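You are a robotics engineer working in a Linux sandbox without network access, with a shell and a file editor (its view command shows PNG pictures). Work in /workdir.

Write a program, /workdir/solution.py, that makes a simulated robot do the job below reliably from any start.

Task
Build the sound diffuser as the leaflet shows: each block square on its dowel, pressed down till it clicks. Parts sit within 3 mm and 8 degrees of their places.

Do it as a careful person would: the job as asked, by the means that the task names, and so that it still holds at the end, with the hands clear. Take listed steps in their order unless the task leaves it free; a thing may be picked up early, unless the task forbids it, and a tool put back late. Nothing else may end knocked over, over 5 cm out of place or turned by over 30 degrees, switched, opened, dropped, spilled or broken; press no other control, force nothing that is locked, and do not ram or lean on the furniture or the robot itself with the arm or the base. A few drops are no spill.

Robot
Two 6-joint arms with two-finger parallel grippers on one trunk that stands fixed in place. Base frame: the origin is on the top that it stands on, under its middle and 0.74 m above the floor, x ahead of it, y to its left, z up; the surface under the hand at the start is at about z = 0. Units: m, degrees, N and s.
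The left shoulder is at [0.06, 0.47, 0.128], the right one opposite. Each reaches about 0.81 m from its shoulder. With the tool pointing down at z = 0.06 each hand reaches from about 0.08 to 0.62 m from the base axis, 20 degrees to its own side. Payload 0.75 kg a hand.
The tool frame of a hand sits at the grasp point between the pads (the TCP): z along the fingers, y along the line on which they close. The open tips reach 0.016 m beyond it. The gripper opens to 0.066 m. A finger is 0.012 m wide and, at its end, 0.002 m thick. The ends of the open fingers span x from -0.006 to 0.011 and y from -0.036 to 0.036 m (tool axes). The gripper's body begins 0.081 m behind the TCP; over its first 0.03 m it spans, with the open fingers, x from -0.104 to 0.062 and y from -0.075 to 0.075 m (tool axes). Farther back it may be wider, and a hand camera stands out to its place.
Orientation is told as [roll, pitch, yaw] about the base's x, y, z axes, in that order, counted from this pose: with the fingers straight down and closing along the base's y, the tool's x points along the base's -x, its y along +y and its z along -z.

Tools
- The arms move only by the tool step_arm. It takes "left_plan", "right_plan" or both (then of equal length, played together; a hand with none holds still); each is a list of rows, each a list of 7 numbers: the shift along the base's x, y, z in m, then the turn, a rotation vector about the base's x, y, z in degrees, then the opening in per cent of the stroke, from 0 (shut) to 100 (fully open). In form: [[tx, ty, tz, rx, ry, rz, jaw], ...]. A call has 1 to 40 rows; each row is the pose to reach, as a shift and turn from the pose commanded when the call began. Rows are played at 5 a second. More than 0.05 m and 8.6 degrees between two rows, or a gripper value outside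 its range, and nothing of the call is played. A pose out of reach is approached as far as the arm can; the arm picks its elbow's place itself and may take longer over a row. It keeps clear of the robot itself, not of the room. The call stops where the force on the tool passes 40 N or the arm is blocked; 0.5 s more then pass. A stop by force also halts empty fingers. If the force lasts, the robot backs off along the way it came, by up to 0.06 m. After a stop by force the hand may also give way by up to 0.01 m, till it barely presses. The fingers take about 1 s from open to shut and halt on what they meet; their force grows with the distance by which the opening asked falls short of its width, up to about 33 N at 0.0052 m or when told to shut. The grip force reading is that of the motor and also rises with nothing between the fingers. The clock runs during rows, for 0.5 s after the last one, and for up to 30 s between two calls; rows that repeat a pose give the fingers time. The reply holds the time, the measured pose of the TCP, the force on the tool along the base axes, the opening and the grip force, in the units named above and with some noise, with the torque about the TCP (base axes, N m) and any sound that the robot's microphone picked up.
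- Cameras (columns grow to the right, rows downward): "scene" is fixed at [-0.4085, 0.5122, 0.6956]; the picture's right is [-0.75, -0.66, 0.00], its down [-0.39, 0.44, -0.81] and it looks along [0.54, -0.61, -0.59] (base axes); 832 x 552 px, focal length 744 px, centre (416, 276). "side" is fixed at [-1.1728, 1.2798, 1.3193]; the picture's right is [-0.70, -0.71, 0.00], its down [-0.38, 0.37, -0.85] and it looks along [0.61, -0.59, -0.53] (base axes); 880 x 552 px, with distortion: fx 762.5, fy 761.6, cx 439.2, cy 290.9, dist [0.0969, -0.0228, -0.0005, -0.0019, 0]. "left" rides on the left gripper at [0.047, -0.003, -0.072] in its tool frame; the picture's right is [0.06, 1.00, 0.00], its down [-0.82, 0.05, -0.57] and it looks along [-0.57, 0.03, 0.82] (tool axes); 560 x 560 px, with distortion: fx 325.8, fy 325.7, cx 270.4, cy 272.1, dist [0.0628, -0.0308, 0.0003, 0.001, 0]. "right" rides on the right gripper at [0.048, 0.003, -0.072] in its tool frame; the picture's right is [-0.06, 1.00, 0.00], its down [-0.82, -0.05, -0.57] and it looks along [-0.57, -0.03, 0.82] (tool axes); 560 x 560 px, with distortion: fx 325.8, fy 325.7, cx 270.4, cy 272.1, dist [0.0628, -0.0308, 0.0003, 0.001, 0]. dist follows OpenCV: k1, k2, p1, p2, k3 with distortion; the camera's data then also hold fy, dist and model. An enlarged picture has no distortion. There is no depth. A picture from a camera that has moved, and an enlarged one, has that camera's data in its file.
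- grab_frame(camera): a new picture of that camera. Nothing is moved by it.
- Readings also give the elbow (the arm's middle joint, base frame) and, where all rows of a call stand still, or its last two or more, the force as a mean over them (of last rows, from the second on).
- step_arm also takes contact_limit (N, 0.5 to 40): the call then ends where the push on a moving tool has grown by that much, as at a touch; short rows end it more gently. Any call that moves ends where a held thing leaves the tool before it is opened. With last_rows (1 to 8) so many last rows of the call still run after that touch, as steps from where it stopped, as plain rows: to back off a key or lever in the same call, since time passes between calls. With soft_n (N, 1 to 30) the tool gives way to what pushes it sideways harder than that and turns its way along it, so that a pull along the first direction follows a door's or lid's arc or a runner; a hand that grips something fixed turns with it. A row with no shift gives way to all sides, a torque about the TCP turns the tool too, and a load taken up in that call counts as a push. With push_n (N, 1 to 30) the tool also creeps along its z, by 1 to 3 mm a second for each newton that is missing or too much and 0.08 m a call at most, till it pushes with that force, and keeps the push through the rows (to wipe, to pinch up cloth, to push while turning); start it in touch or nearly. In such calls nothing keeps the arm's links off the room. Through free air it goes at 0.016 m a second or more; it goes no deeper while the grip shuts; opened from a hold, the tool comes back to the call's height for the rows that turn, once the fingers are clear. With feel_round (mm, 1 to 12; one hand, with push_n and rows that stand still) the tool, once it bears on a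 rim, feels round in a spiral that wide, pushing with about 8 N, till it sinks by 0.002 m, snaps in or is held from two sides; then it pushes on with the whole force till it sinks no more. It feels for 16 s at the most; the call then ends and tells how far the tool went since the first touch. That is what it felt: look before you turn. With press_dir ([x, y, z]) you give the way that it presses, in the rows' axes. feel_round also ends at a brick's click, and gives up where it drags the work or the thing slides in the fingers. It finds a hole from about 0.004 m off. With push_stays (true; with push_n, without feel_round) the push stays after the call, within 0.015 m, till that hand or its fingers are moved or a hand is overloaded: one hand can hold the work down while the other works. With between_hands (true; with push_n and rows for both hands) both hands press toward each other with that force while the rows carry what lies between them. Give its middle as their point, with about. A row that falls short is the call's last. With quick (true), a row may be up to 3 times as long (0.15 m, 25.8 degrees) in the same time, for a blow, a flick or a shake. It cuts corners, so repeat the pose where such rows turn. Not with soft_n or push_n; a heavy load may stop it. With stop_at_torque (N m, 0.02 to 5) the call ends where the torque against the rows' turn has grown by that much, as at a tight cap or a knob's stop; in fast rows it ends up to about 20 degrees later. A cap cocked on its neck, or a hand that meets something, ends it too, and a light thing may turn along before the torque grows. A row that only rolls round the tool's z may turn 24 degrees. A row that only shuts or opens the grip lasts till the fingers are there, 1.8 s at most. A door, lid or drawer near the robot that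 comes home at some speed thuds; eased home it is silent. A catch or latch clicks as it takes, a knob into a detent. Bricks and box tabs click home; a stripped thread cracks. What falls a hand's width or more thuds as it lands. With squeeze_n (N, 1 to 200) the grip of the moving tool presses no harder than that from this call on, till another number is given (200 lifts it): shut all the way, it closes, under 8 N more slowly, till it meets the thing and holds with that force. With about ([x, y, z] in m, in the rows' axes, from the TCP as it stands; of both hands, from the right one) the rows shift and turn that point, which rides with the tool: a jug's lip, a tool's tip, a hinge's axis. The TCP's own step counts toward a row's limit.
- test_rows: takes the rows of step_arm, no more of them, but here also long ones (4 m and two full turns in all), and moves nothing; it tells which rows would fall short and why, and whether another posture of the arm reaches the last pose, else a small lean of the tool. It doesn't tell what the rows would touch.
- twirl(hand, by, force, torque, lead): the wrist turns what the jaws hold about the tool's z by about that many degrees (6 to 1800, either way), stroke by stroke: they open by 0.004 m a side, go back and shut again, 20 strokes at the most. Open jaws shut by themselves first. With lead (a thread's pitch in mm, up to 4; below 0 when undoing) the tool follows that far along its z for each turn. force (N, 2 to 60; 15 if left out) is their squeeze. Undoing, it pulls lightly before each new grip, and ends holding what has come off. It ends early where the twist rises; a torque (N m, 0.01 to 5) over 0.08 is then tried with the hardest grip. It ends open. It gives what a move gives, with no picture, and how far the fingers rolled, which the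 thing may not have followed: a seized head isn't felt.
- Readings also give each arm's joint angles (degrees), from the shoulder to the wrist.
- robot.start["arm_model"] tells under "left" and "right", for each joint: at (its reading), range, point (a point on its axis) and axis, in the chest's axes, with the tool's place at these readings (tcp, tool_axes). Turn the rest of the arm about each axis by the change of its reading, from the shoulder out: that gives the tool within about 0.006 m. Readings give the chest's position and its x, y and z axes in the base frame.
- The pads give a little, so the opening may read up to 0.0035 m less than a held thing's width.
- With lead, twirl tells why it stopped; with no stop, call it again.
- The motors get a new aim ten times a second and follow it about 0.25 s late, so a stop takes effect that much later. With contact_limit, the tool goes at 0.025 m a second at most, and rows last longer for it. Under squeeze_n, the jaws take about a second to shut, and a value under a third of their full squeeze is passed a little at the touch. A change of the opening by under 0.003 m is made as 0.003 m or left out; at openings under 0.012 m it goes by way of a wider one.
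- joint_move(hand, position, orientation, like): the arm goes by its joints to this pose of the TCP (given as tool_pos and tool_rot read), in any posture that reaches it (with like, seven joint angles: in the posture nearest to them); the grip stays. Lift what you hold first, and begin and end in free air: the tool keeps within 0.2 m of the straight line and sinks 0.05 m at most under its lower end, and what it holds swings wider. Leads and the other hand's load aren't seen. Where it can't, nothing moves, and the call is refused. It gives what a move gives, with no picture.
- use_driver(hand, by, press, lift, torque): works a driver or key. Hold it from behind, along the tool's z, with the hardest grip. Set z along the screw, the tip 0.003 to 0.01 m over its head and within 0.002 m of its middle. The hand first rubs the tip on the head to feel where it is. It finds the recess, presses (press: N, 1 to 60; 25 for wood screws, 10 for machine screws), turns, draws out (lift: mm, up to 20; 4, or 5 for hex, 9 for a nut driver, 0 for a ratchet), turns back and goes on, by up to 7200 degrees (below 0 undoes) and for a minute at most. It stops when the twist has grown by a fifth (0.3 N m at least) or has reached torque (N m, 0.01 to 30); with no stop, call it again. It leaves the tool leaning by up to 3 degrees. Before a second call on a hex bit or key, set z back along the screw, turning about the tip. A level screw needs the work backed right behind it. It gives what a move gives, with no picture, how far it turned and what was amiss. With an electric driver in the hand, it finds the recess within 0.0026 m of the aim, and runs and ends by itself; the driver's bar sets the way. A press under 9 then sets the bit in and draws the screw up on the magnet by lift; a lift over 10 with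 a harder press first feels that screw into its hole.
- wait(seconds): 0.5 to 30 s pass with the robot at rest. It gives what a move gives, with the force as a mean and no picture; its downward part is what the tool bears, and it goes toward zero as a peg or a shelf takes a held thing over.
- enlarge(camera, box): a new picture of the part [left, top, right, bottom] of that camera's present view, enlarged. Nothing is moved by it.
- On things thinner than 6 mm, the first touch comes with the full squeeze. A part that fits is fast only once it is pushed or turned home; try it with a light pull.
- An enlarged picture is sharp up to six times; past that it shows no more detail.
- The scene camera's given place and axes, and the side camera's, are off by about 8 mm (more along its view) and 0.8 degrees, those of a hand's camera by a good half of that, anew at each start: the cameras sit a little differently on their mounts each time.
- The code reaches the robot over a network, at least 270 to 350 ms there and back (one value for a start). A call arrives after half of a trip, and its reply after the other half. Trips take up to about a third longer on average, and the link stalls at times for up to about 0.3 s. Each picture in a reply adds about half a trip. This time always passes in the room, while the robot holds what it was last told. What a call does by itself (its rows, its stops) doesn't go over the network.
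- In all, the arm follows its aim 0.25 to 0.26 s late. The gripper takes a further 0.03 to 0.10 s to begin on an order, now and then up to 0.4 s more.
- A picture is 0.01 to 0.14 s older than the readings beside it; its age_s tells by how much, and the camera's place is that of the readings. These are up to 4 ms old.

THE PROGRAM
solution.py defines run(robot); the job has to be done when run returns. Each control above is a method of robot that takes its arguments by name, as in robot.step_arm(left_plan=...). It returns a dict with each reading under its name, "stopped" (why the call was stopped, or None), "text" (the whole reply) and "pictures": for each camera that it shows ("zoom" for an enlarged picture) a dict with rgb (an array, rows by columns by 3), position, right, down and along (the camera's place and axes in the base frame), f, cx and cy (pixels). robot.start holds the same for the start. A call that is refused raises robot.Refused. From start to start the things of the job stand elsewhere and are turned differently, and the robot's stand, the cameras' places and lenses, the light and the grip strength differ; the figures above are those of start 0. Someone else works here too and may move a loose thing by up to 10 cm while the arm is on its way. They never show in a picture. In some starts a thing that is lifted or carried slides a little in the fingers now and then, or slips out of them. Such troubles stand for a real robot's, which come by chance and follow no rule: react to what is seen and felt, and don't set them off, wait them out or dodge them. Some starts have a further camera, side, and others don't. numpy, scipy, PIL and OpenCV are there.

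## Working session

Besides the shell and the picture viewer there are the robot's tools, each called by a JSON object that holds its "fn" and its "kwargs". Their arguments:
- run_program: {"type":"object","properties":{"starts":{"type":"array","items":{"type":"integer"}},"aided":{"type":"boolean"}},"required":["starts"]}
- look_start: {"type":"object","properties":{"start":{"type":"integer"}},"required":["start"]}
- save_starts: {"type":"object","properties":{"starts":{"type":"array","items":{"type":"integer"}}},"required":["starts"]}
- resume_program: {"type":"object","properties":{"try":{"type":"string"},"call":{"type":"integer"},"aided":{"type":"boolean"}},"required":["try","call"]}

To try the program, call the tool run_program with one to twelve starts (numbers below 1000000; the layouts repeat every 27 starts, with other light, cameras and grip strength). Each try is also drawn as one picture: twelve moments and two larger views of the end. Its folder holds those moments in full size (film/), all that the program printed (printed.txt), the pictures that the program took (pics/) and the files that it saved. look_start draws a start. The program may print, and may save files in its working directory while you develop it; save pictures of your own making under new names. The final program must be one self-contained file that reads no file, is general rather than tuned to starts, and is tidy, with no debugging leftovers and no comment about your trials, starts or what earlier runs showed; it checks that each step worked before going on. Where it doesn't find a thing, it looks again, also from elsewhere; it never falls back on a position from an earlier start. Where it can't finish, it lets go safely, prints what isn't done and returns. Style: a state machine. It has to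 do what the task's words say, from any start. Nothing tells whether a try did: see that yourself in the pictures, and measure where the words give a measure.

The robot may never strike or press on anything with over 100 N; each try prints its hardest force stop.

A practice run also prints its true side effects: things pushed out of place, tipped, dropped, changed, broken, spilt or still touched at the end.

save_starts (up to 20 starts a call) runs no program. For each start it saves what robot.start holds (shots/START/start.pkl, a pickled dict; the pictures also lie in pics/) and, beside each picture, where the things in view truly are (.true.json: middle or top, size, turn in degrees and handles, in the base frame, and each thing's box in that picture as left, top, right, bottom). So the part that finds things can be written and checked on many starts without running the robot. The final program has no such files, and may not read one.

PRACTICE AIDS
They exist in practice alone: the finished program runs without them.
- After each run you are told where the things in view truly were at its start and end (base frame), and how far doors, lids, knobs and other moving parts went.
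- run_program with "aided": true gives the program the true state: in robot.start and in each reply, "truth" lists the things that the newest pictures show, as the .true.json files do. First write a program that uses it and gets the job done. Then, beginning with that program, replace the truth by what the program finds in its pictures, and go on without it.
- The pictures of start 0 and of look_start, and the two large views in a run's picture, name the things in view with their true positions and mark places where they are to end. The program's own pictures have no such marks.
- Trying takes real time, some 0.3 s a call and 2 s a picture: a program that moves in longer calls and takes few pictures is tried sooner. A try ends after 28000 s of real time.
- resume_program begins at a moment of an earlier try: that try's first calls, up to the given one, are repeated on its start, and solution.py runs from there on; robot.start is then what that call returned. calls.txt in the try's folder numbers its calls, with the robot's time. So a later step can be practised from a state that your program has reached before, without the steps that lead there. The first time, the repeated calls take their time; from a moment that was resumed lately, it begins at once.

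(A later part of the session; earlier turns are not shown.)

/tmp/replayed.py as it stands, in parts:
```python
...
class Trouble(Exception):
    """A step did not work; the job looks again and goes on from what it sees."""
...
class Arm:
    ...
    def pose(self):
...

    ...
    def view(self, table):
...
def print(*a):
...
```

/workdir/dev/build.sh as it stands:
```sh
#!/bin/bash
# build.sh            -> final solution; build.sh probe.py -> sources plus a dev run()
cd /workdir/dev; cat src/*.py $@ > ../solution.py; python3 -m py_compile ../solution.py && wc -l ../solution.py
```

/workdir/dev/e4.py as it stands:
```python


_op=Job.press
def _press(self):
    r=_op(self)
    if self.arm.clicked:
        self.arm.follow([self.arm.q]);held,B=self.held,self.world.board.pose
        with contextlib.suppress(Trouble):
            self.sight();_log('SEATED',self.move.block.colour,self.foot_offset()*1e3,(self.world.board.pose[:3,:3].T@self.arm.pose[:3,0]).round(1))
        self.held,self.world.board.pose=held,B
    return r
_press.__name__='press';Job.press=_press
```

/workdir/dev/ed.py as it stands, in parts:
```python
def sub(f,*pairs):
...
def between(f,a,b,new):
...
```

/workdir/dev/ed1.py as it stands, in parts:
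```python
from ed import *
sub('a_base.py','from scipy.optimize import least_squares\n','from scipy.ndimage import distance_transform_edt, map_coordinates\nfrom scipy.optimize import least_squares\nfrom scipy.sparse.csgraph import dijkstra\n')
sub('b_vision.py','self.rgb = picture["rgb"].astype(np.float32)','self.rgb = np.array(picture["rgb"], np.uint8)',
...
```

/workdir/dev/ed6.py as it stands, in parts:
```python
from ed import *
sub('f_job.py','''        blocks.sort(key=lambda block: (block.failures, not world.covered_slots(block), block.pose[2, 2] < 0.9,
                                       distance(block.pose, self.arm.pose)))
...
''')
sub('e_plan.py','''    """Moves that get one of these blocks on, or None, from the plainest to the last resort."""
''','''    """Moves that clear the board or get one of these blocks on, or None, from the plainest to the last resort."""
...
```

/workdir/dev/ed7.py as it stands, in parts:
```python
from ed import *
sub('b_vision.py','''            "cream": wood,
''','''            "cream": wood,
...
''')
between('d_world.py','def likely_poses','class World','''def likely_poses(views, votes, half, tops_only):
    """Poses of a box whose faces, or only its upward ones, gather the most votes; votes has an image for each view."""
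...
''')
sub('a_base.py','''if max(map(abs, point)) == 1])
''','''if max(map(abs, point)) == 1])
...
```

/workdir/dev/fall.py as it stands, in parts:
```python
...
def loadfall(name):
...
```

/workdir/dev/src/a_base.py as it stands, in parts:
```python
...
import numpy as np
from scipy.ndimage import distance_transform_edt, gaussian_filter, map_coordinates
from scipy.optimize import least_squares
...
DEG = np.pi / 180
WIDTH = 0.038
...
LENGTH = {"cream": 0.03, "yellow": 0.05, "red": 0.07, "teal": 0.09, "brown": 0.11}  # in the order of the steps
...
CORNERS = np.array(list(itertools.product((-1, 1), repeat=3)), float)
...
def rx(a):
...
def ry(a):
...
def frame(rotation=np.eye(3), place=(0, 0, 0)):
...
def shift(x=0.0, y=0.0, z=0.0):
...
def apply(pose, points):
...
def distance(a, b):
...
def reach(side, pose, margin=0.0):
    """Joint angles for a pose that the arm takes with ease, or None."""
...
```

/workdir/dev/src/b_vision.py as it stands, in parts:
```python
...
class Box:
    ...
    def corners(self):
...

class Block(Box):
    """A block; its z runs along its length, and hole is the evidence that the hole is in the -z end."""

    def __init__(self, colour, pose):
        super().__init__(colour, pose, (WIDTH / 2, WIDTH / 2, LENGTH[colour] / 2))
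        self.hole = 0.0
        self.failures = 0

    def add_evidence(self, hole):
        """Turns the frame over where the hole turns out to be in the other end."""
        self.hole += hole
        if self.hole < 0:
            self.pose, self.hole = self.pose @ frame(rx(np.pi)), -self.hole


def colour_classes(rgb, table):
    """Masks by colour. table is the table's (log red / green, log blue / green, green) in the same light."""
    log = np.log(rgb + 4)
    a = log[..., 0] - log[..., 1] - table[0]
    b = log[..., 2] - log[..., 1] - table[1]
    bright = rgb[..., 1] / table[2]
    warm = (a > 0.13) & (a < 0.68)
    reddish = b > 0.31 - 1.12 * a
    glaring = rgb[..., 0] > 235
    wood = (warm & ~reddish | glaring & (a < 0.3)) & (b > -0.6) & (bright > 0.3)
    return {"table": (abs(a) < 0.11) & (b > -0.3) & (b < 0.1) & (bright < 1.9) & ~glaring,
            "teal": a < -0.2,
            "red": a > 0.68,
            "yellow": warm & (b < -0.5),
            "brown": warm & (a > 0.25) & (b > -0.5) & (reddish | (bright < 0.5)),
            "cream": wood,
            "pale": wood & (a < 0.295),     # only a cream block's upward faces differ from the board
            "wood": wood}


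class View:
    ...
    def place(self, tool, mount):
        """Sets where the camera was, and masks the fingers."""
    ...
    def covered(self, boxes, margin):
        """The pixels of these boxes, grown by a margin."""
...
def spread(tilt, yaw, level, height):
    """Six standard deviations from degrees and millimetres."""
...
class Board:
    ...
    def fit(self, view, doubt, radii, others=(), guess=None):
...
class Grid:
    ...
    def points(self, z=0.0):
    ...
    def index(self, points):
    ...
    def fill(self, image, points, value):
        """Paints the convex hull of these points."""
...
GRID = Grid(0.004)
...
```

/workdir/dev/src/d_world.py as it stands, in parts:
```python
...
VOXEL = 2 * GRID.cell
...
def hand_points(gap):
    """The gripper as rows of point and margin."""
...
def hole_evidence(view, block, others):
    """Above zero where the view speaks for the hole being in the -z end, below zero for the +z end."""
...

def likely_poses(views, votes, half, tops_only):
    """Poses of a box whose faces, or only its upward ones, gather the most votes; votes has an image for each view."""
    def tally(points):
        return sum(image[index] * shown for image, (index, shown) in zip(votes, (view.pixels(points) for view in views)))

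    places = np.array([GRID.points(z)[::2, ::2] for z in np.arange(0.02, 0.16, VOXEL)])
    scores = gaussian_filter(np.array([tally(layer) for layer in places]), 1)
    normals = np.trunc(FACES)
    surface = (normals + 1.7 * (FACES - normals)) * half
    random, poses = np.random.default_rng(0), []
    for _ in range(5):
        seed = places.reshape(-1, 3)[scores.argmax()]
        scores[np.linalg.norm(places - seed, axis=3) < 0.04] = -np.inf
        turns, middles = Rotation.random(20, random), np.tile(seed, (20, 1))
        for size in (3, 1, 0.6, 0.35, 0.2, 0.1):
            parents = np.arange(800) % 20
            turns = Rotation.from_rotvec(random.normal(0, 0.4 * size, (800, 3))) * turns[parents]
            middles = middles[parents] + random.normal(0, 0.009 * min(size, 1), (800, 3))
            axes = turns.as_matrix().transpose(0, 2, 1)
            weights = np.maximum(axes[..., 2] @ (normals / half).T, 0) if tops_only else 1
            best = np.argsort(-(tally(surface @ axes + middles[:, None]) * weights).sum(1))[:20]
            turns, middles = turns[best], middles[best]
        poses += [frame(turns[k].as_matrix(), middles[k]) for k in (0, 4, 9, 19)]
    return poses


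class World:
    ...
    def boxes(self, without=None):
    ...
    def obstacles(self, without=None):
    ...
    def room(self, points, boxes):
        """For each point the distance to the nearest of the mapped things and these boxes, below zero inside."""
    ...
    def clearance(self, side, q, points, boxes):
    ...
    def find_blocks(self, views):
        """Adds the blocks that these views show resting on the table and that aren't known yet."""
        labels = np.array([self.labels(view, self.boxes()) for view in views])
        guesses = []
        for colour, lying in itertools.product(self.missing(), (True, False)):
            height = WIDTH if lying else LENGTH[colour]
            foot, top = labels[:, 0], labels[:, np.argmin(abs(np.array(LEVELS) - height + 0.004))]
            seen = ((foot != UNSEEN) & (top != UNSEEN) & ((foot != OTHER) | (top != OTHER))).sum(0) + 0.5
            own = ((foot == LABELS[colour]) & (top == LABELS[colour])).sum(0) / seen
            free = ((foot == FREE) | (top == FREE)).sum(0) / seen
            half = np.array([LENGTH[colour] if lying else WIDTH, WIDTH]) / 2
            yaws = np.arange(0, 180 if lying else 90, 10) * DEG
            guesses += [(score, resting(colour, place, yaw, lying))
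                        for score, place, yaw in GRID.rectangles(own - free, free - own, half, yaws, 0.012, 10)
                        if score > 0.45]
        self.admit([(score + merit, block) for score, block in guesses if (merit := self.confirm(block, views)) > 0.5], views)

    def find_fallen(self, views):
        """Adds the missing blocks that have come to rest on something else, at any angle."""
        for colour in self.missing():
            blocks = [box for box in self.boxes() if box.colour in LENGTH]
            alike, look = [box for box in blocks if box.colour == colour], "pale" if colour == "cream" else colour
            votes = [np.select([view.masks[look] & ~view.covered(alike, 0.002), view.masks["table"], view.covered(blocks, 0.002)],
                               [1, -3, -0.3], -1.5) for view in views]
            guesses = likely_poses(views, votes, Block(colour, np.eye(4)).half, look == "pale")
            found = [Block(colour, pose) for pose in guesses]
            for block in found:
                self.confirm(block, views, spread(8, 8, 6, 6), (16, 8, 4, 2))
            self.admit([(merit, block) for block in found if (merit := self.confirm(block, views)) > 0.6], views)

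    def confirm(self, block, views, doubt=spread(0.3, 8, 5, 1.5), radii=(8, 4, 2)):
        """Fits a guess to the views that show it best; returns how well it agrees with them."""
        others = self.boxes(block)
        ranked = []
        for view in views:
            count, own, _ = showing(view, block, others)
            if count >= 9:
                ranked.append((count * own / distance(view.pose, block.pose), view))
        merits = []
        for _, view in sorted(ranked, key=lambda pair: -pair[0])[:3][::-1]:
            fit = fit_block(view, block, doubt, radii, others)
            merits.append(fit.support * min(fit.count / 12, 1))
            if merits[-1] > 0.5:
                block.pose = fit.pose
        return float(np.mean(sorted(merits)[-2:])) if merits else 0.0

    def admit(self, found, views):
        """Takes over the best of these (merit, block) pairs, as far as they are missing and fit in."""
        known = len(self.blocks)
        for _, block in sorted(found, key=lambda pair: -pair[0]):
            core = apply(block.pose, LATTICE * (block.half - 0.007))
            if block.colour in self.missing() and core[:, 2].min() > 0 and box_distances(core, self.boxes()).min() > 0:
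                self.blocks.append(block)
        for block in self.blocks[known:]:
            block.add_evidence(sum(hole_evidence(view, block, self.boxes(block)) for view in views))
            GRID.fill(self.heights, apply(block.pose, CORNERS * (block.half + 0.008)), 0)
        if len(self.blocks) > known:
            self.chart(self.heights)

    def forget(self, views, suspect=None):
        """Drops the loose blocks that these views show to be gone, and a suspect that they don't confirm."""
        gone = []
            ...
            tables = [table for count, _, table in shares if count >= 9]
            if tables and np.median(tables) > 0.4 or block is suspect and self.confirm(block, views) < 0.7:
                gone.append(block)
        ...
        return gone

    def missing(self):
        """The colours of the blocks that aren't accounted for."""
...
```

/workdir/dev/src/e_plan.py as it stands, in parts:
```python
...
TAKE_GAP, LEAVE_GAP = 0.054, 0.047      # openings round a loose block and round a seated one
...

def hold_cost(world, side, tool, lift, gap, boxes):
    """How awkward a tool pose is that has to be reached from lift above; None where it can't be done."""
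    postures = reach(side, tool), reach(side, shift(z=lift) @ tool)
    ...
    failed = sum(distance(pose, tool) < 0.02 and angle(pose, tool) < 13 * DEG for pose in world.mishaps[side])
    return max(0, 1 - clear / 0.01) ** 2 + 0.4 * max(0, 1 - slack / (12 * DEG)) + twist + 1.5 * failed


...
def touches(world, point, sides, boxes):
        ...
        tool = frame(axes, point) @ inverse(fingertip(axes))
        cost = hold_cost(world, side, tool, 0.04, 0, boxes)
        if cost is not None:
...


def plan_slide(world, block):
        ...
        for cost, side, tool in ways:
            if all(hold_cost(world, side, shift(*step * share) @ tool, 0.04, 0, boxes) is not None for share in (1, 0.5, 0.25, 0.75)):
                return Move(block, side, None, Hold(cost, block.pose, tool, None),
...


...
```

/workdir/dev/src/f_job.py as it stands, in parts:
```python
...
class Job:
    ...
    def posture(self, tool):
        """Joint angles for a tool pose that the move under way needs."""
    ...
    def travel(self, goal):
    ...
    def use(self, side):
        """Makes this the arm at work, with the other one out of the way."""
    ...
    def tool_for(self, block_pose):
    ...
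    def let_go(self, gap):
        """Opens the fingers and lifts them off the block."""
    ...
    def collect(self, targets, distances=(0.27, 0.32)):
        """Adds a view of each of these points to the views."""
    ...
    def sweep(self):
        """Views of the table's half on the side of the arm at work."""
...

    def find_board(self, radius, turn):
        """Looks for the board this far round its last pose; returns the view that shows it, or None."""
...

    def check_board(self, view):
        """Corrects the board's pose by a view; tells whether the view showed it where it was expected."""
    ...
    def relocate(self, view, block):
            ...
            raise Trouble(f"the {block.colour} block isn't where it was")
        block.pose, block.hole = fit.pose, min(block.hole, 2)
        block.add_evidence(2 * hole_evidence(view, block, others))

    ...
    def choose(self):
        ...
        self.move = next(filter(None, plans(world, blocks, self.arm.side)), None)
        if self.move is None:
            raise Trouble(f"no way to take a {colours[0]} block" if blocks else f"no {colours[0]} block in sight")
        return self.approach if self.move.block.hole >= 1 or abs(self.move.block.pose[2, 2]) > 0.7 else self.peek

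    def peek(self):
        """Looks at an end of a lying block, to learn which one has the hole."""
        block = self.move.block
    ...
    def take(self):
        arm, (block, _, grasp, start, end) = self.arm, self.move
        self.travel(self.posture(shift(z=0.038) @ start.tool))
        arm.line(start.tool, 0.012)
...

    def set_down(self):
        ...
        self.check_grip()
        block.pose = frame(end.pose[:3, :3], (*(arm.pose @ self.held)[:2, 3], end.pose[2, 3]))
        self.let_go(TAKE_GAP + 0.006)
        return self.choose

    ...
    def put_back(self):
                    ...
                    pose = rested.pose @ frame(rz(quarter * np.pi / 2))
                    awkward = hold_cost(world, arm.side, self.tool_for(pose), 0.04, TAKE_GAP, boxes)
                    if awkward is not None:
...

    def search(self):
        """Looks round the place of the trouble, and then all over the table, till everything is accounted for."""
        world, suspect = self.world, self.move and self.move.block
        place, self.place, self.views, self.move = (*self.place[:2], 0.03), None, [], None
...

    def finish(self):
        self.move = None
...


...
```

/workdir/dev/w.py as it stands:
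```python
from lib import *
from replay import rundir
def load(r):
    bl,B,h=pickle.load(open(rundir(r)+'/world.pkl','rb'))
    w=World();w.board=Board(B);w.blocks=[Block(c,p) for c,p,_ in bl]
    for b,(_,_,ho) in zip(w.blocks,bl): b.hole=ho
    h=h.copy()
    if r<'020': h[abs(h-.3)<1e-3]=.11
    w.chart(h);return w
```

```bash
cd /workdir/dev; cat > ed8.py <<'EOF'
from ed import *
sub('d_world.py',
'''def likely_poses(views, votes, half, tops_only):
    """Poses of a box whose faces, or only its upward ones, gather the most votes; votes has an image for each view."""
''','''def likely_poses(views, votes, places, half, tops_only):
    """Poses of a box near these places whose faces, or only its upward ones, gather the most votes from the views."""
''',
'''    places = np.array([GRID.points(z)[::2, ::2] for z in np.arange(0.02, 0.16, VOXEL)])
    scores = gaussian_filter(np.array([tally(layer) for layer in places]), 1)
''','''    scores = sum(tally(places + step) for step in CORNERS * 0.006)
''',
'''        seed = places.reshape(-1, 3)[scores.argmax()]
        scores[np.linalg.norm(places - seed, axis=3) < 0.04] = -np.inf
''','''        seed = places[scores.argmax()]
        scores[np.linalg.norm(places - seed, axis=1) < 0.04] = -np.inf
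''')
between('d_world.py','    def find_fallen(','    def confirm(','''    def perches(self):
        """The places where the middle of a block can be that rests on the table, the board or other blocks."""
        tops = np.zeros(GRID.shape, np.float32)
        for box in sorted(self.obstacles(), key=lambda box: box.corners()[:, 2].max()):
            GRID.fill(tops, apply(box.pose, CORNERS * (box.half + [0.03, 0.03, 0.03])), box.corners()[:, 2].max())
        places = np.array([GRID.points(z)[::2, ::2] for z in np.arange(0.02, 0.16, VOXEL)])
        places = places[places[..., 2] < tops[::2, ::2] + 0.04]
        return places[self.room(places, self.boxes()) > 0.004]

    def find_fallen(self, views):
        """Adds the missing blocks that have come to rest at any angle; returns the place of the best guess left over."""
        rejected = []
        for colour in self.missing():
            blocks = [box for box in self.boxes() if box.colour in LENGTH]
            alike, look = [box for box in blocks if box.colour == colour], "pale" if colour == "cream" else colour
            votes = [np.select([view.masks[look] & ~view.covered(alike, 0.002), view.masks["table"], view.covered(blocks, 0.002)],
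                               [1, -3, -0.3], -1.5) for view in views]
            guesses = likely_poses(views, votes, self.perches(), Block(colour, np.eye(4)).half, look == "pale")
            turns = [np.eye(3), rx(np.pi / 2), ry(np.pi / 2)] if LENGTH[colour] < 1.5 * WIDTH else [np.eye(3)]
            found = [Block(colour, pose @ frame(turn)) for pose in guesses for turn in turns]
            for block in found:
                self.confirm(block, views, spread(8, 8, 6, 6), (16, 8, 4, 2))
            found = [(self.confirm(block, views), block) for block in found]
            self.admit([(merit, block) for merit, block in found if merit > 0.7], views)
            rejected += found if colour in self.missing() else []
        return max(rejected, key=lambda pair: pair[0])[1].pose[:3, 3] if rejected else None

''')
sub('a_base.py','distance_transform_edt, gaussian_filter, map_coordinates','distance_transform_edt, map_coordinates')
EOF
python3 ed8.py; time python3 t33.py 27_0174 30_0130 30_0196 33_0119 33_0263 34_0129 34_0198 37_0152 39_0109 41_0113 41_0199 44_0116
```

```text
27_0174 ['cream'] [] ['cream [358  13  49] z[-0.38  0.07  0.92] h4.4'] 3.6s ['0.92 [358  13  49]', '0.92 [358  13  49]', '0.92 [358  13  48]', '0.89 [358  13  48]']
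30_0130 ['cream'] [] ['cream [354  21  48] z[-0.23 -0.3   0.93] h4.1'] 3.7s ['0.84 [354  21  48]', '0.84 [354  21  48]', '0.82 [354  21  48]', '0.82 [354  21  48]']
30_0196 ['cream'] [] ['cream [352  19  47] z[-0.2  -0.29  0.94] h2.4'] 3.9s ['0.97 [352  19  47]', '0.97 [352  19  47]', '0.97 [352  19  47]', '0.73 [346  22  40]']
33_0119 ['cream'] [] ['cream [288 -51  51] z[-1.    0.02 -0.01] h0.7'] 4.1s ['0.85 [288 -51  51]', '0.85 [288 -51  51]', '0.83 [289 -51  51]', '0.83 [288 -51  51]']
33_0263 ['cream'] [] ['cream [286 -61  51] z[1.   0.02 0.01] h0.0'] 3.4s ['0.92 [286 -61  51]', '0.90 [286 -60  52]', '0.88 [286 -61  51]', '0.78 [289 -61  57]']
34_0129 ['cream'] [] ['cream [342 105  50] z[ 0.04 -0.51  0.86] h4.6'] 5.2s ['0.89 [342 105  50]', '0.89 [341 105  50]', '0.85 [341 105  50]', '0.84 [341 105  50]']
34_0198 ['cream'] [] [] 5.0s ['0.50 [545 180  19]', '0.47 [546 179  18]', '0.47 [545 178  18]', '0.42 [543 184  25]']
37_0152 ['cream'] [] ['cream [228  63  43] z[-0.  0.  1.] h3.8'] 4.6s ['0.99 [228  63  43]', '0.90 [227  61  42]', '0.90 [227  61  42]', '0.90 [227  61  42]']
39_0109 ['cream'] [] ['cream [375  37  48] z[0.1  0.47 0.88] h2.9'] 3.4s ['0.93 [375  37  48]', '0.93 [375  37  48]', '0.92 [375  38  48]', '0.60 [374  41  45]']
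41_0113 ['cream'] [] [] 3.1s ['0.63 [317 -10  51]', '0.58 [317  -8  52]', '0.55 [318 -10  48]', '0.49 [318 -14  44]']
41_0199 ['cream'] [] ['cream [315 -11  49] z[-0.03  0.52  0.86] h1.5'] 4.0s ['0.98 [315 -11  49]', '0.98 [315 -11  49]', '0.96 [316 -11  49]', '0.96 [316 -11  49]']
44_0116 ['cream'] [] ['cream [292  41  49] z[-0.01 -0.41 -0.91] h4.2'] 3.7s ['0.89 [292  41  49]', '0.88 [292  41  49]', '0.88 [292  41  49]', '0.86 [291  41  48]']
real	0m53.381s
user	0m50.633s
sys	0m1.490s
```

View /workdir/m.png

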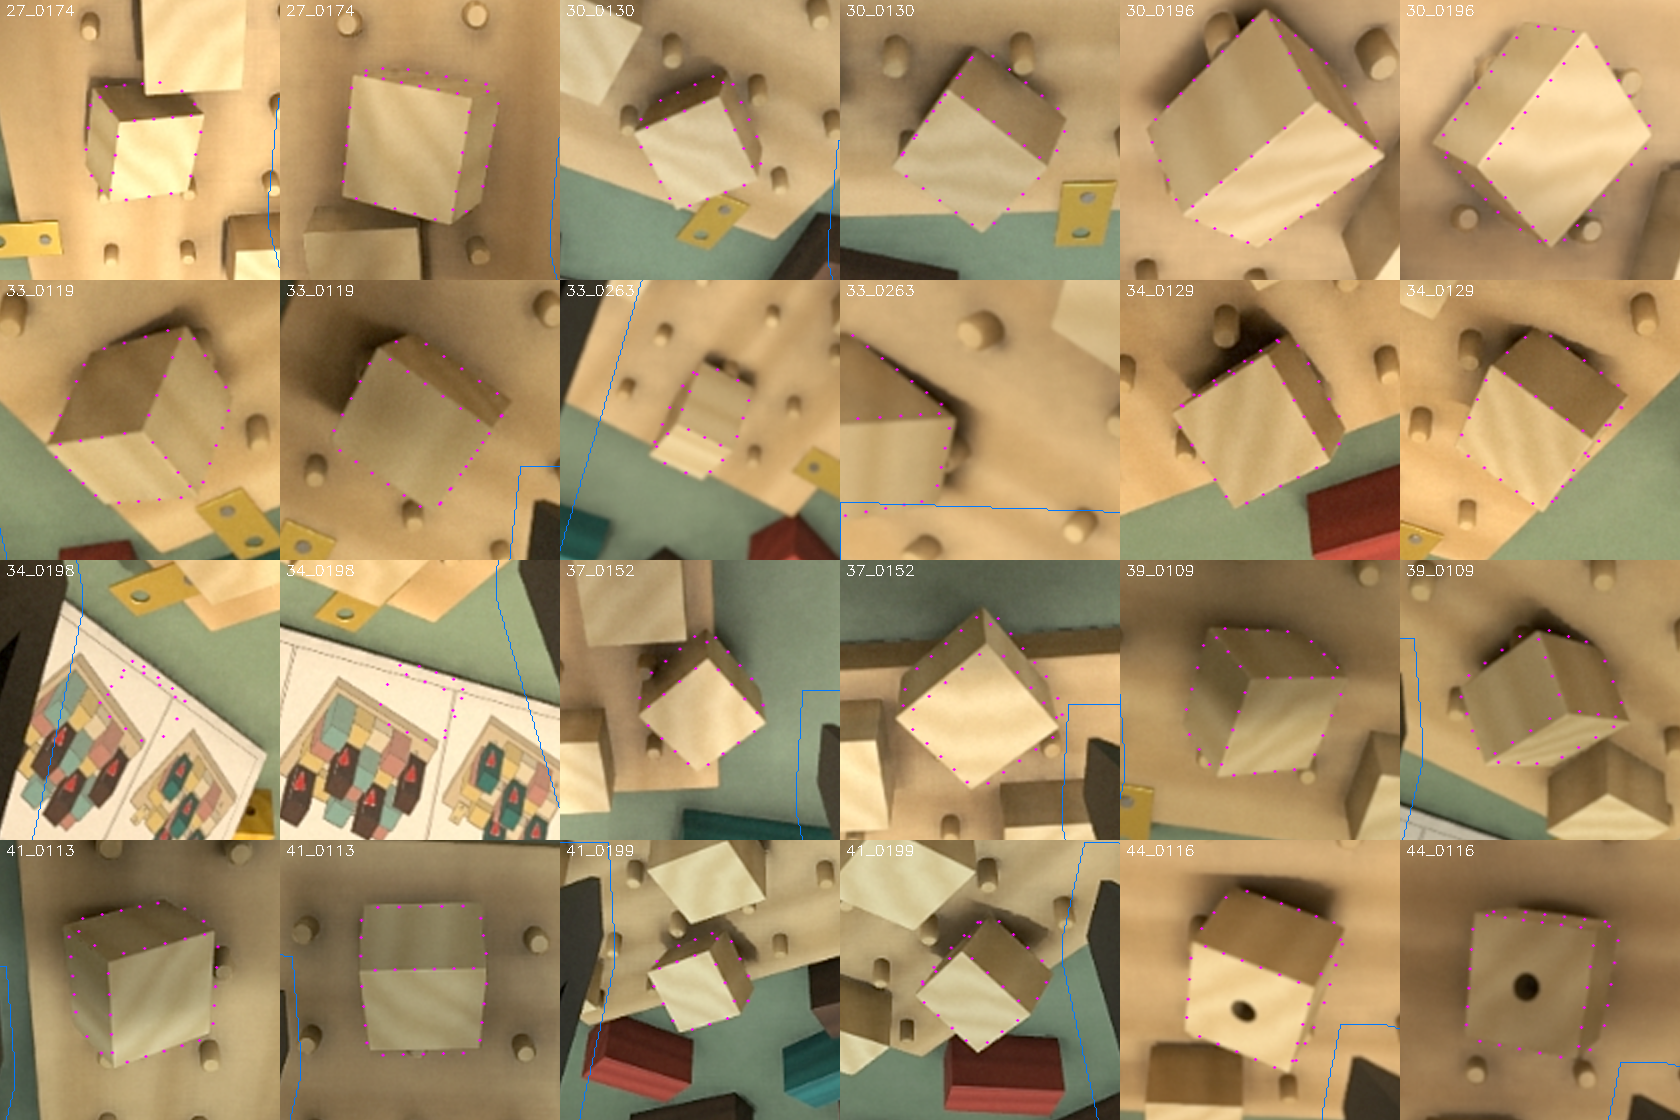

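```bash
cd /workdir/dev; cat > ed9.py <<'EOF'
from ed import *
between('b_vision.py','    def add_evidence(','\n\ndef colour_classes','''    def add_evidence(self, hole):
        """Turns the frame over where the hole turns out to be in the other end; each turn takes more than the last."""
        if self.hole + hole < 0:
            self.pose, self.hole = self.pose @ frame(rx(np.pi)), max(-hole - self.hole, 2 * self.hole)
        else:
            self.hole += hole
''')
sub('b_vision.py','''HOLE_X''' if False else '''class Block(Box):''','''class Block(Box):''')
sub('d_world.py',
'''            block.add_evidence(sum(hole_evidence(view, block, self.boxes(block)) for view in views))
''','''            block.add_evidence(np.clip(sum(hole_evidence(view, block, self.boxes(block)) for view in views), -2, 2))
''',
'''                        if score > 0.45]''','''                        if score > 0.45 and self.heights[GRID.index(place)] < 0.25]''',
'''    def forget(self, views, suspect=None):
        """Drops the loose blocks that these views show to be gone, and a suspect that they don't confirm."""''',
'''    def forget(self, views, suspects=()):
        """Drops the loose blocks that these views show to be gone, and the suspects that they don't confirm."""''',
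'block is suspect and self.confirm','block in suspects and self.confirm')
between('e_plan.py','def hold_cost(','    slack =','''def way_in(pose):
    """The steepest direction along the two faces of a block that are gripped."""
    up = Z - pose[2, 1] * pose[:3, 1]
    return up / np.linalg.norm(up)


def hold_cost(world, side, tool, gap, boxes, lift=0.04 * Z):
    """How awkward a tool pose is that has to be reached from the offset lift; None where it can't be done."""
    postures, clears = [], []
    for share in (0, 1, 0.4):
        postures.append(reach(side, shift(*share * lift) @ tool))
        clears.append(0 if postures[-1] is None else world.clearance(side, postures[-1], hand_points(gap), boxes))
        if clears[-1] < 0.0015:
            return None
''')
sub('e_plan.py','max(0, 1 - clear / 0.01)','max(0, 1 - clears[0] / 0.01)',
'hold_cost(world, side, tool, lift, gap, boxes)\n                if cost','hold_cost(world, side, tool, gap, boxes, lift * way_in(turned))\n                if cost',
'hold_cost(world, side, tool, 0.04, 0, boxes)','hold_cost(world, side, tool, 0, boxes)',
'shift(*step * share) @ tool, 0.04, 0, boxes)','shift(*step * share) @ tool, 0, boxes)')
sub('f_job.py','self.tool_for(pose), 0.04, TAKE_GAP, boxes)','self.tool_for(pose), TAKE_GAP, boxes)',
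'self.travel(self.posture(shift(z=0.038) @ start.tool))','self.travel(self.posture(shift(*0.038 * way_in(start.pose)) @ start.tool))',
'        block.pose, block.hole = fit.pose, min(block.hole, 2)\n','        block.pose = fit.pose\n',
'''end.pose[2, 3]))
        self.let_go(''','''end.pose[2, 3]))
        block.hole = min(block.hole, 2)
        self.let_go(''',
'''        if self.move is None:
            raise Trouble(f"no way to take a {colours[0]} block" if blocks else f"no {colours[0]} block in sight")
''','''        if self.move is None:
            print(f"choose: no way to take a {colours[0]} block" if blocks else f"choose: no {colours[0]} block in sight")
            self.tries += 2
            self.place = (blocks[0] if blocks else world.board).pose[:3, 3]
            return self.search
''',
'''    def find_board(self''','''    def inspect(self, place):
        """Adds views of a place from all round, and checks the blocks that are thought to be near it."""
        self.collect([(*place[:2], 0.03)] * 4, (0.24, 0.3))
        self.world.forget(self.views, [block for block in self.world.blocks if distance(block.pose, shift(*place[:2])) < 0.12])

    def find_board(self''')
between('f_job.py','        world, suspect = self.world','    def finish(','''        world, place = self.world, self.place
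        self.place, self.views, self.move = None, [], None
        view = self.find_board(0.11, 30 * DEG)
        if view:
            self.check_board(view)
            self.views.append(view)
        self.inspect(place)
        for side in (None, *sorted(self.arms, key=lambda side: side != self.arm.side)):
            if side:
                self.use(side)
                self.sweep()
                world.forget(self.views)
            world.find_blocks(self.views)
            hint = world.find_fallen(self.views)
            if hint is not None:
                self.inspect(hint)
                world.find_blocks(self.views)
                world.find_fallen(self.views)
            if not world.missing():
                break
        self.views = []
        return self.choose

''')
sub('d_world.py','''            rejected += found if colour in self.missing() else []
''','''            rejected += [(merit, block) for merit, block in found if merit > 0.35 and colour in self.missing()]
''')
EOF
python3 ed9.py; cat mock.py | head -60; time python3 t33.py 36_0858 36_0880 39_0355 39_0640 39_0654 40_0389 40_0411 40_0720 40_0883 42_0358 42_0826 44_0215
```

```text
"""mock.py run [fault rate]: the whole job on a perfect arm with perfect eyes; finds Python errors and planning gaps."""
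from w import *
import lib,replay,random
G=vars(lib)
class Mock:
    class Refused(Exception): pass
    def __init__(s,start): s.start=start;s.n=0;s.t=0;s.job=None;s.state={k:v for k,v in start.items() if k!='pictures'}
    def reply(s,side=None,pose=None,jaw=None):
        s.n+=1;st=s.state
        if pose is not None:
            q=solve(side,pose);p=forward(side,q+SAG*weight_torque(q))
            st[side+'_tool_pos']=p[:3,3].tolist();st[side+'_tool_rot']=Rotation.from_matrix(p[:3,:3]@DOWN).as_euler('xyz',degrees=True).tolist()
        fr=sys._getframe();names=[]
        while fr: names.append(fr.f_code.co_name);fr=fr.f_back
        if jaw is not None:
            holding=jaw==0 and 'slide' not in names and 'tamp' not in names and ('take' in names or s.job.held is not None) and 'touch' not in names
            st[side+'_finger_gap']=.0367 if holding else jaw*.00066;st[side+'_grasp_force']=30 if holding else 0
        stopped='blocked' if s.job.surveyed and pose is not None and random.random()<FAULT else None
        return {**st,'text':'heard: snap' if 'bear_down' in names and random.random()>20*FAULT else '','stopped':stopped,'pictures':s.start['pictures']}
    def step_arm(s,**kw):
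        side='left' if 'left_plan' in kw else 'right';rows=np.array(kw[side+'_plan']);assert len(rows)<=40;s.t+=len(rows)/5+1
        c=s.job.arms[side].command;return s.reply(side,displaced(c,[*rows[-1,3:6]*DEG,*rows[-1,:3]]),rows[-1,6])
    def joint_move(s,hand,position,orientation,like): return s.reply(hand,frame(Rotation.from_euler('xyz',orientation,degrees=True).as_matrix()@DOWN,position))
    def grab_frame(s,camera): s.t+=1;return s.reply()
def stub():
    def fit(self,view,guess,*a,**k): self.pose,self.support,self.count=guess,1.,200
    Fit.__init__=fit
    def vinit(self,picture,side,reading,gap,table): self.side,self.reading,self.gap,self.table=side,reading,gap,table
    def vplace(self,tool,mount): self.tool,self.pose=tool,tool@mount
    View.__init__,View.place=vinit,vplace
    G['hole_evidence']=lambda *a:1.;World.forget=lambda *a:[];World.find_blocks=World.find_fallen=lambda *a:None
    Board.search=lambda b,v,*a:Fit(v,b.pose,0)
FAULT=0
def mockrun(w,start):
    R=Mock(start);G['_R']=R;G['_LF']=open(f'/tmp/mock{os.getpid()}.txt','w');j=R.job=Job(R);j.world=w;j.surveyed=True;j.study=j.choose;t0=time.process_time()
    j.run();print('seated',len(w.board.seated),'calls',R.n,'sim',round(R.t),'cpu',round(time.process_time()-t0),flush=True)
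def setup():
    stub()
    for f in ('trace.py',*os.environ.get('EXTRA','e4.py').split()): exec(open('/workdir/dev/'+f).read(),G)
    G['_install']()
if __name__=='__main__':
    runs=[a for a in sys.argv[1:] if '_' in a];FAULT=float(([a for a in sys.argv[1:] if '_' not in a]+[0])[0]);setup();os.chdir('/tmp')
    for r in runs: print(r,end=' ');mockrun(load(r),next(replay.records(r))[3])
36_0858 ['teal'] [] [] 2.5s ['0.50 [336 -15 111]', '0.27 [338 -20 101]', '0.25 [350  -8 105]', '0.19 [347 -10 104]']
36_0880 ['teal'] [] ['teal [350 -31 106] z[ 0.9   0.38 -0.2 ] h1.1'] 2.9s ['0.81 [350 -31 106]', '0.81 [350 -31 106]', '0.81 [350 -31 107]', '0.81 [350 -31 106]']
39_0355 ['yellow'] [] ['yellow [328  21  79] z[-0.43 -0.82  0.37] h0.6'] 4.4s ['0.96 [328  21  79]', '0.96 [328  21  79]', '0.96 [328  21  79]', '0.96 [328  21  79]']
39_0640 ['red'] [] [] 1.4s ['0.56 [265 218  10]', '0.33 [268 222  12]', '0.22 [270 222  12]', '0.19 [260 218  36]']
39_0654 ['red'] [] [] 3.2s ['0.81 [271 218  18]', '0.81 [271 218  18]', '0.81 [271 218  18]', '0.81 [271 218  18]']
40_0389 ['yellow'] [] ['yellow [408 -55  58] z[ 0.03  0.97 -0.24] h1.6'] 3.1s ['0.96 [408 -55  58]', '0.96 [408 -55  58]', '0.96 [407 -55  58]', '0.96 [408 -55  58]']
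40_0411 ['yellow'] [] ['yellow [409 -50  56] z[-0.13  0.85 -0.51] h2.0'] 3.7s ['0.90 [409 -50  56]', '0.90 [409 -50  56]', '0.90 [409 -50  56]', '0.90 [409 -50  56]']
40_0720 ['red'] [] ['red [371 -33  93] z[ 0. -0. -1.] h2.0'] 2.3s ['0.96 [371 -33  93]', '0.96 [371 -33  93]', '0.96 [371 -33  93]', '0.96 [371 -33  93]']
40_0883 ['teal'] [] ['teal [ 538 -141   48] z[0.5  0.   0.86] h0.0'] 2.1s ['0.99 [ 538 -141   48]', '0.99 [ 538 -141   48]', '0.98 [ 538 -141   48]', '0.98 [ 538 -141   48]']
42_0358 ['yellow'] [] ['yellow [415  30  54] z[ 0.06  0.92 -0.39] h1.9'] 4.3s ['0.98 [415  30  54]', '0.98 [416  30  54]', '0.98 [415  30  54]', '0.98 [416  30  54]']
42_0826 ['teal'] [] [] 2.3s ['0.39 [356 -12  61]', '0.38 [359 -13  69]', '0.35 [357 -12  65]', '0.34 [358 -14  65]']
44_0215 ['cream'] [] ['cream [290  40  47] z[-0.04 -0.39 -0.92] h1.6'] 3.2s ['0.98 [290  40  47]', '0.89 [289  38  48]', '0.88 [289  37  48]', '0.83 [288  36  48]']
real	0m41.452s
user	0m38.676s
sys	0m1.325s
```

```bash
cd /workdir/dev; cat > t35.py <<'EOF'
from fall import *
for name in sys.argv[1:]:
    w,views=loadfall(name);miss=w.missing()
    h=w.find_fallen(views) if 0 else None
    ms=[(w.confirm(Block(b.colour,b.pose),views) if 0 else w.confirm(b,views),min(distance(v.pose,b.pose) for v in views),b) for b in list(w.blocks)]
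    print(name,miss,' '.join(f'{b.colour[0]}{m:.2f}@{d:.2f}' for m,d,b in sorted(ms,key=lambda t:t[1])[:9]))
    w.find_blocks(views);h=w.find_fallen(views);print('   ->',w.missing(),h)
EOF
python3 t35.py 39_0654 39_0640 27_0174 42_0826 36_0858 33_0119; sed -i 's/World.find_blocks=World.find_fallen=lambda \*a:None/World.find_blocks=World.find_fallen=lambda *a:None/' mock.py; cat trace.py | head -80
```

```text
39_0654 ['red'] b1.00@0.23 t0.98@0.25 t0.94@0.31 b0.96@0.34 t0.94@0.38 r0.81@0.43 b0.86@0.45 b0.96@0.53 t0.84@0.56
   -> [] None
39_0640 ['red'] t0.95@0.29 t0.95@0.31 b0.00@0.34 t0.96@0.41 r0.00@0.42 b0.00@0.45 b0.90@0.47 t0.84@0.56 b0.85@0.57
   -> [] None
27_0174 ['cream'] r0.00@0.25 y1.00@0.26 y0.91@0.27 t1.00@0.28 b1.00@0.29 y1.00@0.29 b0.58@0.31 t1.00@0.32 t0.89@0.35
   -> [] None
42_0826 ['teal'] t0.93@0.24 b0.00@0.29 b0.00@0.29 t0.83@0.30 b0.00@0.30 t0.00@0.37 b0.71@0.48
   -> ['teal'] [ 0.36 -0.01  0.06]
36_0858 ['teal'] b0.95@0.27 t0.00@0.27 b0.34@0.37 b0.92@0.49 t0.76@0.51 b0.76@0.55
   -> ['teal'] [ 0.34 -0.02  0.11]
33_0119 ['cream'] y0.90@0.21 y0.00@0.22 b0.95@0.24 t0.95@0.25 b1.00@0.27 r0.91@0.27 b1.00@0.27 y0.00@0.27 b0.86@0.28
   -> [] None


# ---- dev tracing (not part of the final file)
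import pickle as _pk, time as _tm, builtins as _bi, traceback as _tb, os as _os
_U=np.array([57.3]*3+[1000]*3)
class _Rec:
    def __init__(s,robot):
        s._r=robot;s.start=robot.start;s.Refused=robot.Refused;s.f=open('rec.pkl','wb');s.n=0;s.t=0;s._put('start',{},robot.start)
    def _put(s,name,kw,r):
        if isinstance(r,dict): r={**r,'pictures':{k:{**p,'rgb':cv2.imencode('.png',p['rgb'])[1]} for k,p in r['pictures'].items()}}
        _pk.dump((name,kw,r),s.f);s.f.flush()
    def __getattr__(s,name):
        def call(**kw):
            s.n+=1
            try: r=getattr(s._r,name)(**kw)
            except s.Refused as e: s._put(name,kw,str(e));raise
            s._put(name,kw,r);s.t=r.get('time_s',s.t)
            h=[l for l in r['text'].split('\n') if l.startswith('heard')]
            if h or r['stopped']: _log('   <',name,h,r['stopped'])
            return r
        return call
_R=None;_LF=None;_JOB=None;_STOP=globals().get('_STOP')
def _log(*a):
    with np.printoptions(precision=1,suppress=True,linewidth=200):
        _bi.print(f'[{_R.n} {_R.t:.0f}]',*[round(x,2) if isinstance(x,float) else x for x in a],file=_LF,flush=True)
def print(*a):
    _log('!!',*a);_bi.print(f'[{_R.n}]',*[str(x)[:70] for x in a])
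def _wrap(cls,name,after=None,before=None):
    f=getattr(cls,name)
    def g(self,*a,**k):
        b=before(self,*a,**k) if before else None
        r=f(self,*a,**k)
        if after: after(self,r,b,*a,**k)
        return r
    g.__name__=name;setattr(cls,name,g)
def _bl(b): return f'{b.colour} {np.round(b.pose[:3,3]*1e3).astype(int)} z{np.round(b.pose[:3,2],2)} yaw{heading(b.pose[:3,2] if abs(b.pose[2,2])<.7 else b.pose[:3,0])/DEG:.0f} h{b.hole:.1f}'
def _chosen(j,r,b):
    m=j.move
    if r in(j.approach,j.peek): _log('MOVE',_bl(m.block),m.side,f"lean{m.grasp.lean/DEG:.0f} r{m.grasp.roll/DEG:.0f} d{m.grasp.depth*1e3:.0f}" if m.grasp else "SLIDE",round(m.start.cost,2),round(m.end.cost,2),m.end.slot,m.end.pose[:3,3]*1e3,f'cpu{_tm.process_time():.0f}')
def _studied(j,r,b):
    for s,a in j.arms.items(): _log(s,a.offsets/DEG,difference(a.mount,a.given_mount)*_U)
    _log('board',j.world.board.pose[:3,3]*1e3,heading(j.world.board.pose[:3,0])/DEG,'blocks',len(j.world.blocks))
    for x in j.world.blocks: _log('  ',_bl(x))
    _pk.dump(([(x.colour,x.pose,x.hole) for x in j.world.blocks],j.world.board.pose,j.world.heights),open('world.pkl','wb'))
    if _STOP=='study': raise SystemExit
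def _searched(j,r,b): _log('SEARCHED missing',j.world.missing(),'new',[_bl(x) for x in j.world.blocks if x not in b],'gone',[_bl(x) for x in b if x not in j.world.blocks])
_FITS=[]
def _fitted(f,r,b,view,guess,parts,*a,**k): _FITS.append((f,))
def _last(n):
    fs=_FITS[n:];best=max(fs,key=lambda e:e[0].support)[0] if fs else None;del _FITS[:]
    return f'fits{len(fs)} sup{best.support:.2f} n{best.count}' if fs else ''
def _install():
    _wrap(Fit,'__init__',_fitted)
    _wrap(Job,'choose',_chosen);_wrap(Job,'survey',_studied);_wrap(Job,'search',_searched,lambda j:list(j.world.blocks));_wrap(Job,'tamp',lambda j,r,b:_log('TAMPED',j.arm.clicked))
    _wrap(Board,'search',lambda B,f,b,v,*a:_log(' search',v.side,f'{f.support:.2f}/{f.count}',f.pose[:3,3]*1e3,heading(f.pose[:3,0])/DEG))
    _c=calibrate
    def cal(*a):
        m=_c(*a)
        if len(m)%8==0: _log('misfit',m)
        return m
    globals()['calibrate']=cal
    _wrap(Job,'check_hold',lambda j,r,b,*a:_log(' hold',_last(b[0]),difference(j.held,b[1])*_U),lambda j,*a:(len(_FITS),j.held))
    _wrap(Job,'check_board',lambda j,r,b,*a:_log(' board',_last(b[0]),difference(j.world.board.pose,b[1])*_U),lambda j,*a:(len(_FITS),j.world.board.pose))
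    _wrap(Job,'relocate',lambda j,r,b,v,k:_log(' seen',_last(max(len(_FITS)-2,0)),difference(k.pose,b)*_U,round(k.hole,1)),lambda j,v,k:k.pose)
    _wrap(Job,'foot_offset',lambda j,r,b:_log('   foot',r*1e3))
    _wrap(Arm,'settle',lambda a,r,b,*x,**k:_log('   settle',_R.n-b,r*1e3),lambda a,*x,**k:_R.n)
    _wrap(Arm,'push',lambda a,r,b,p,q,f,*x:_log('   push',f,a.reply[a.side+'_wrist_force'],(a.pose@q-p@q)[:3,3]*1e3))
def run(robot):
    global _R,_LF,_JOB
    _R=robot if type(robot).__name__=='Replay' else _Rec(robot);_LF=open('trace.txt','w');_install();_JOB=Job(_R)
    try: _JOB.run()
    except SystemExit: pass
    except Exception: _log(_tb.format_exc());_bi.print(_tb.format_exc()[-120:])
    _bi.print('seated',len(_JOB.world.board.seated),'cpu',round(_tm.process_time()))
```

```bash
cd /workdir/dev; time python3 mock.py 023_start0 2>&1 | tail -5; python3 mock.py 023_start2 0.01 2>&1 | tail -8
```

```text
023_start0 [820] All blocks are pressed home.
seated 20 calls 820 sim 1649 cpu 185
023_start2 [23] release: blocked
[77] approach: blocked
[364] set_down: blocked
[882] All blocks are pressed home.
seated 20 calls 882 sim 1761 cpu 170
real	3m9.611s
user	3m5.893s
sys	0m0.150s
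```

```bash
cd /workdir/dev; ./build.sh trace.py e7.py
```

```text
1929 ../solution.py
```

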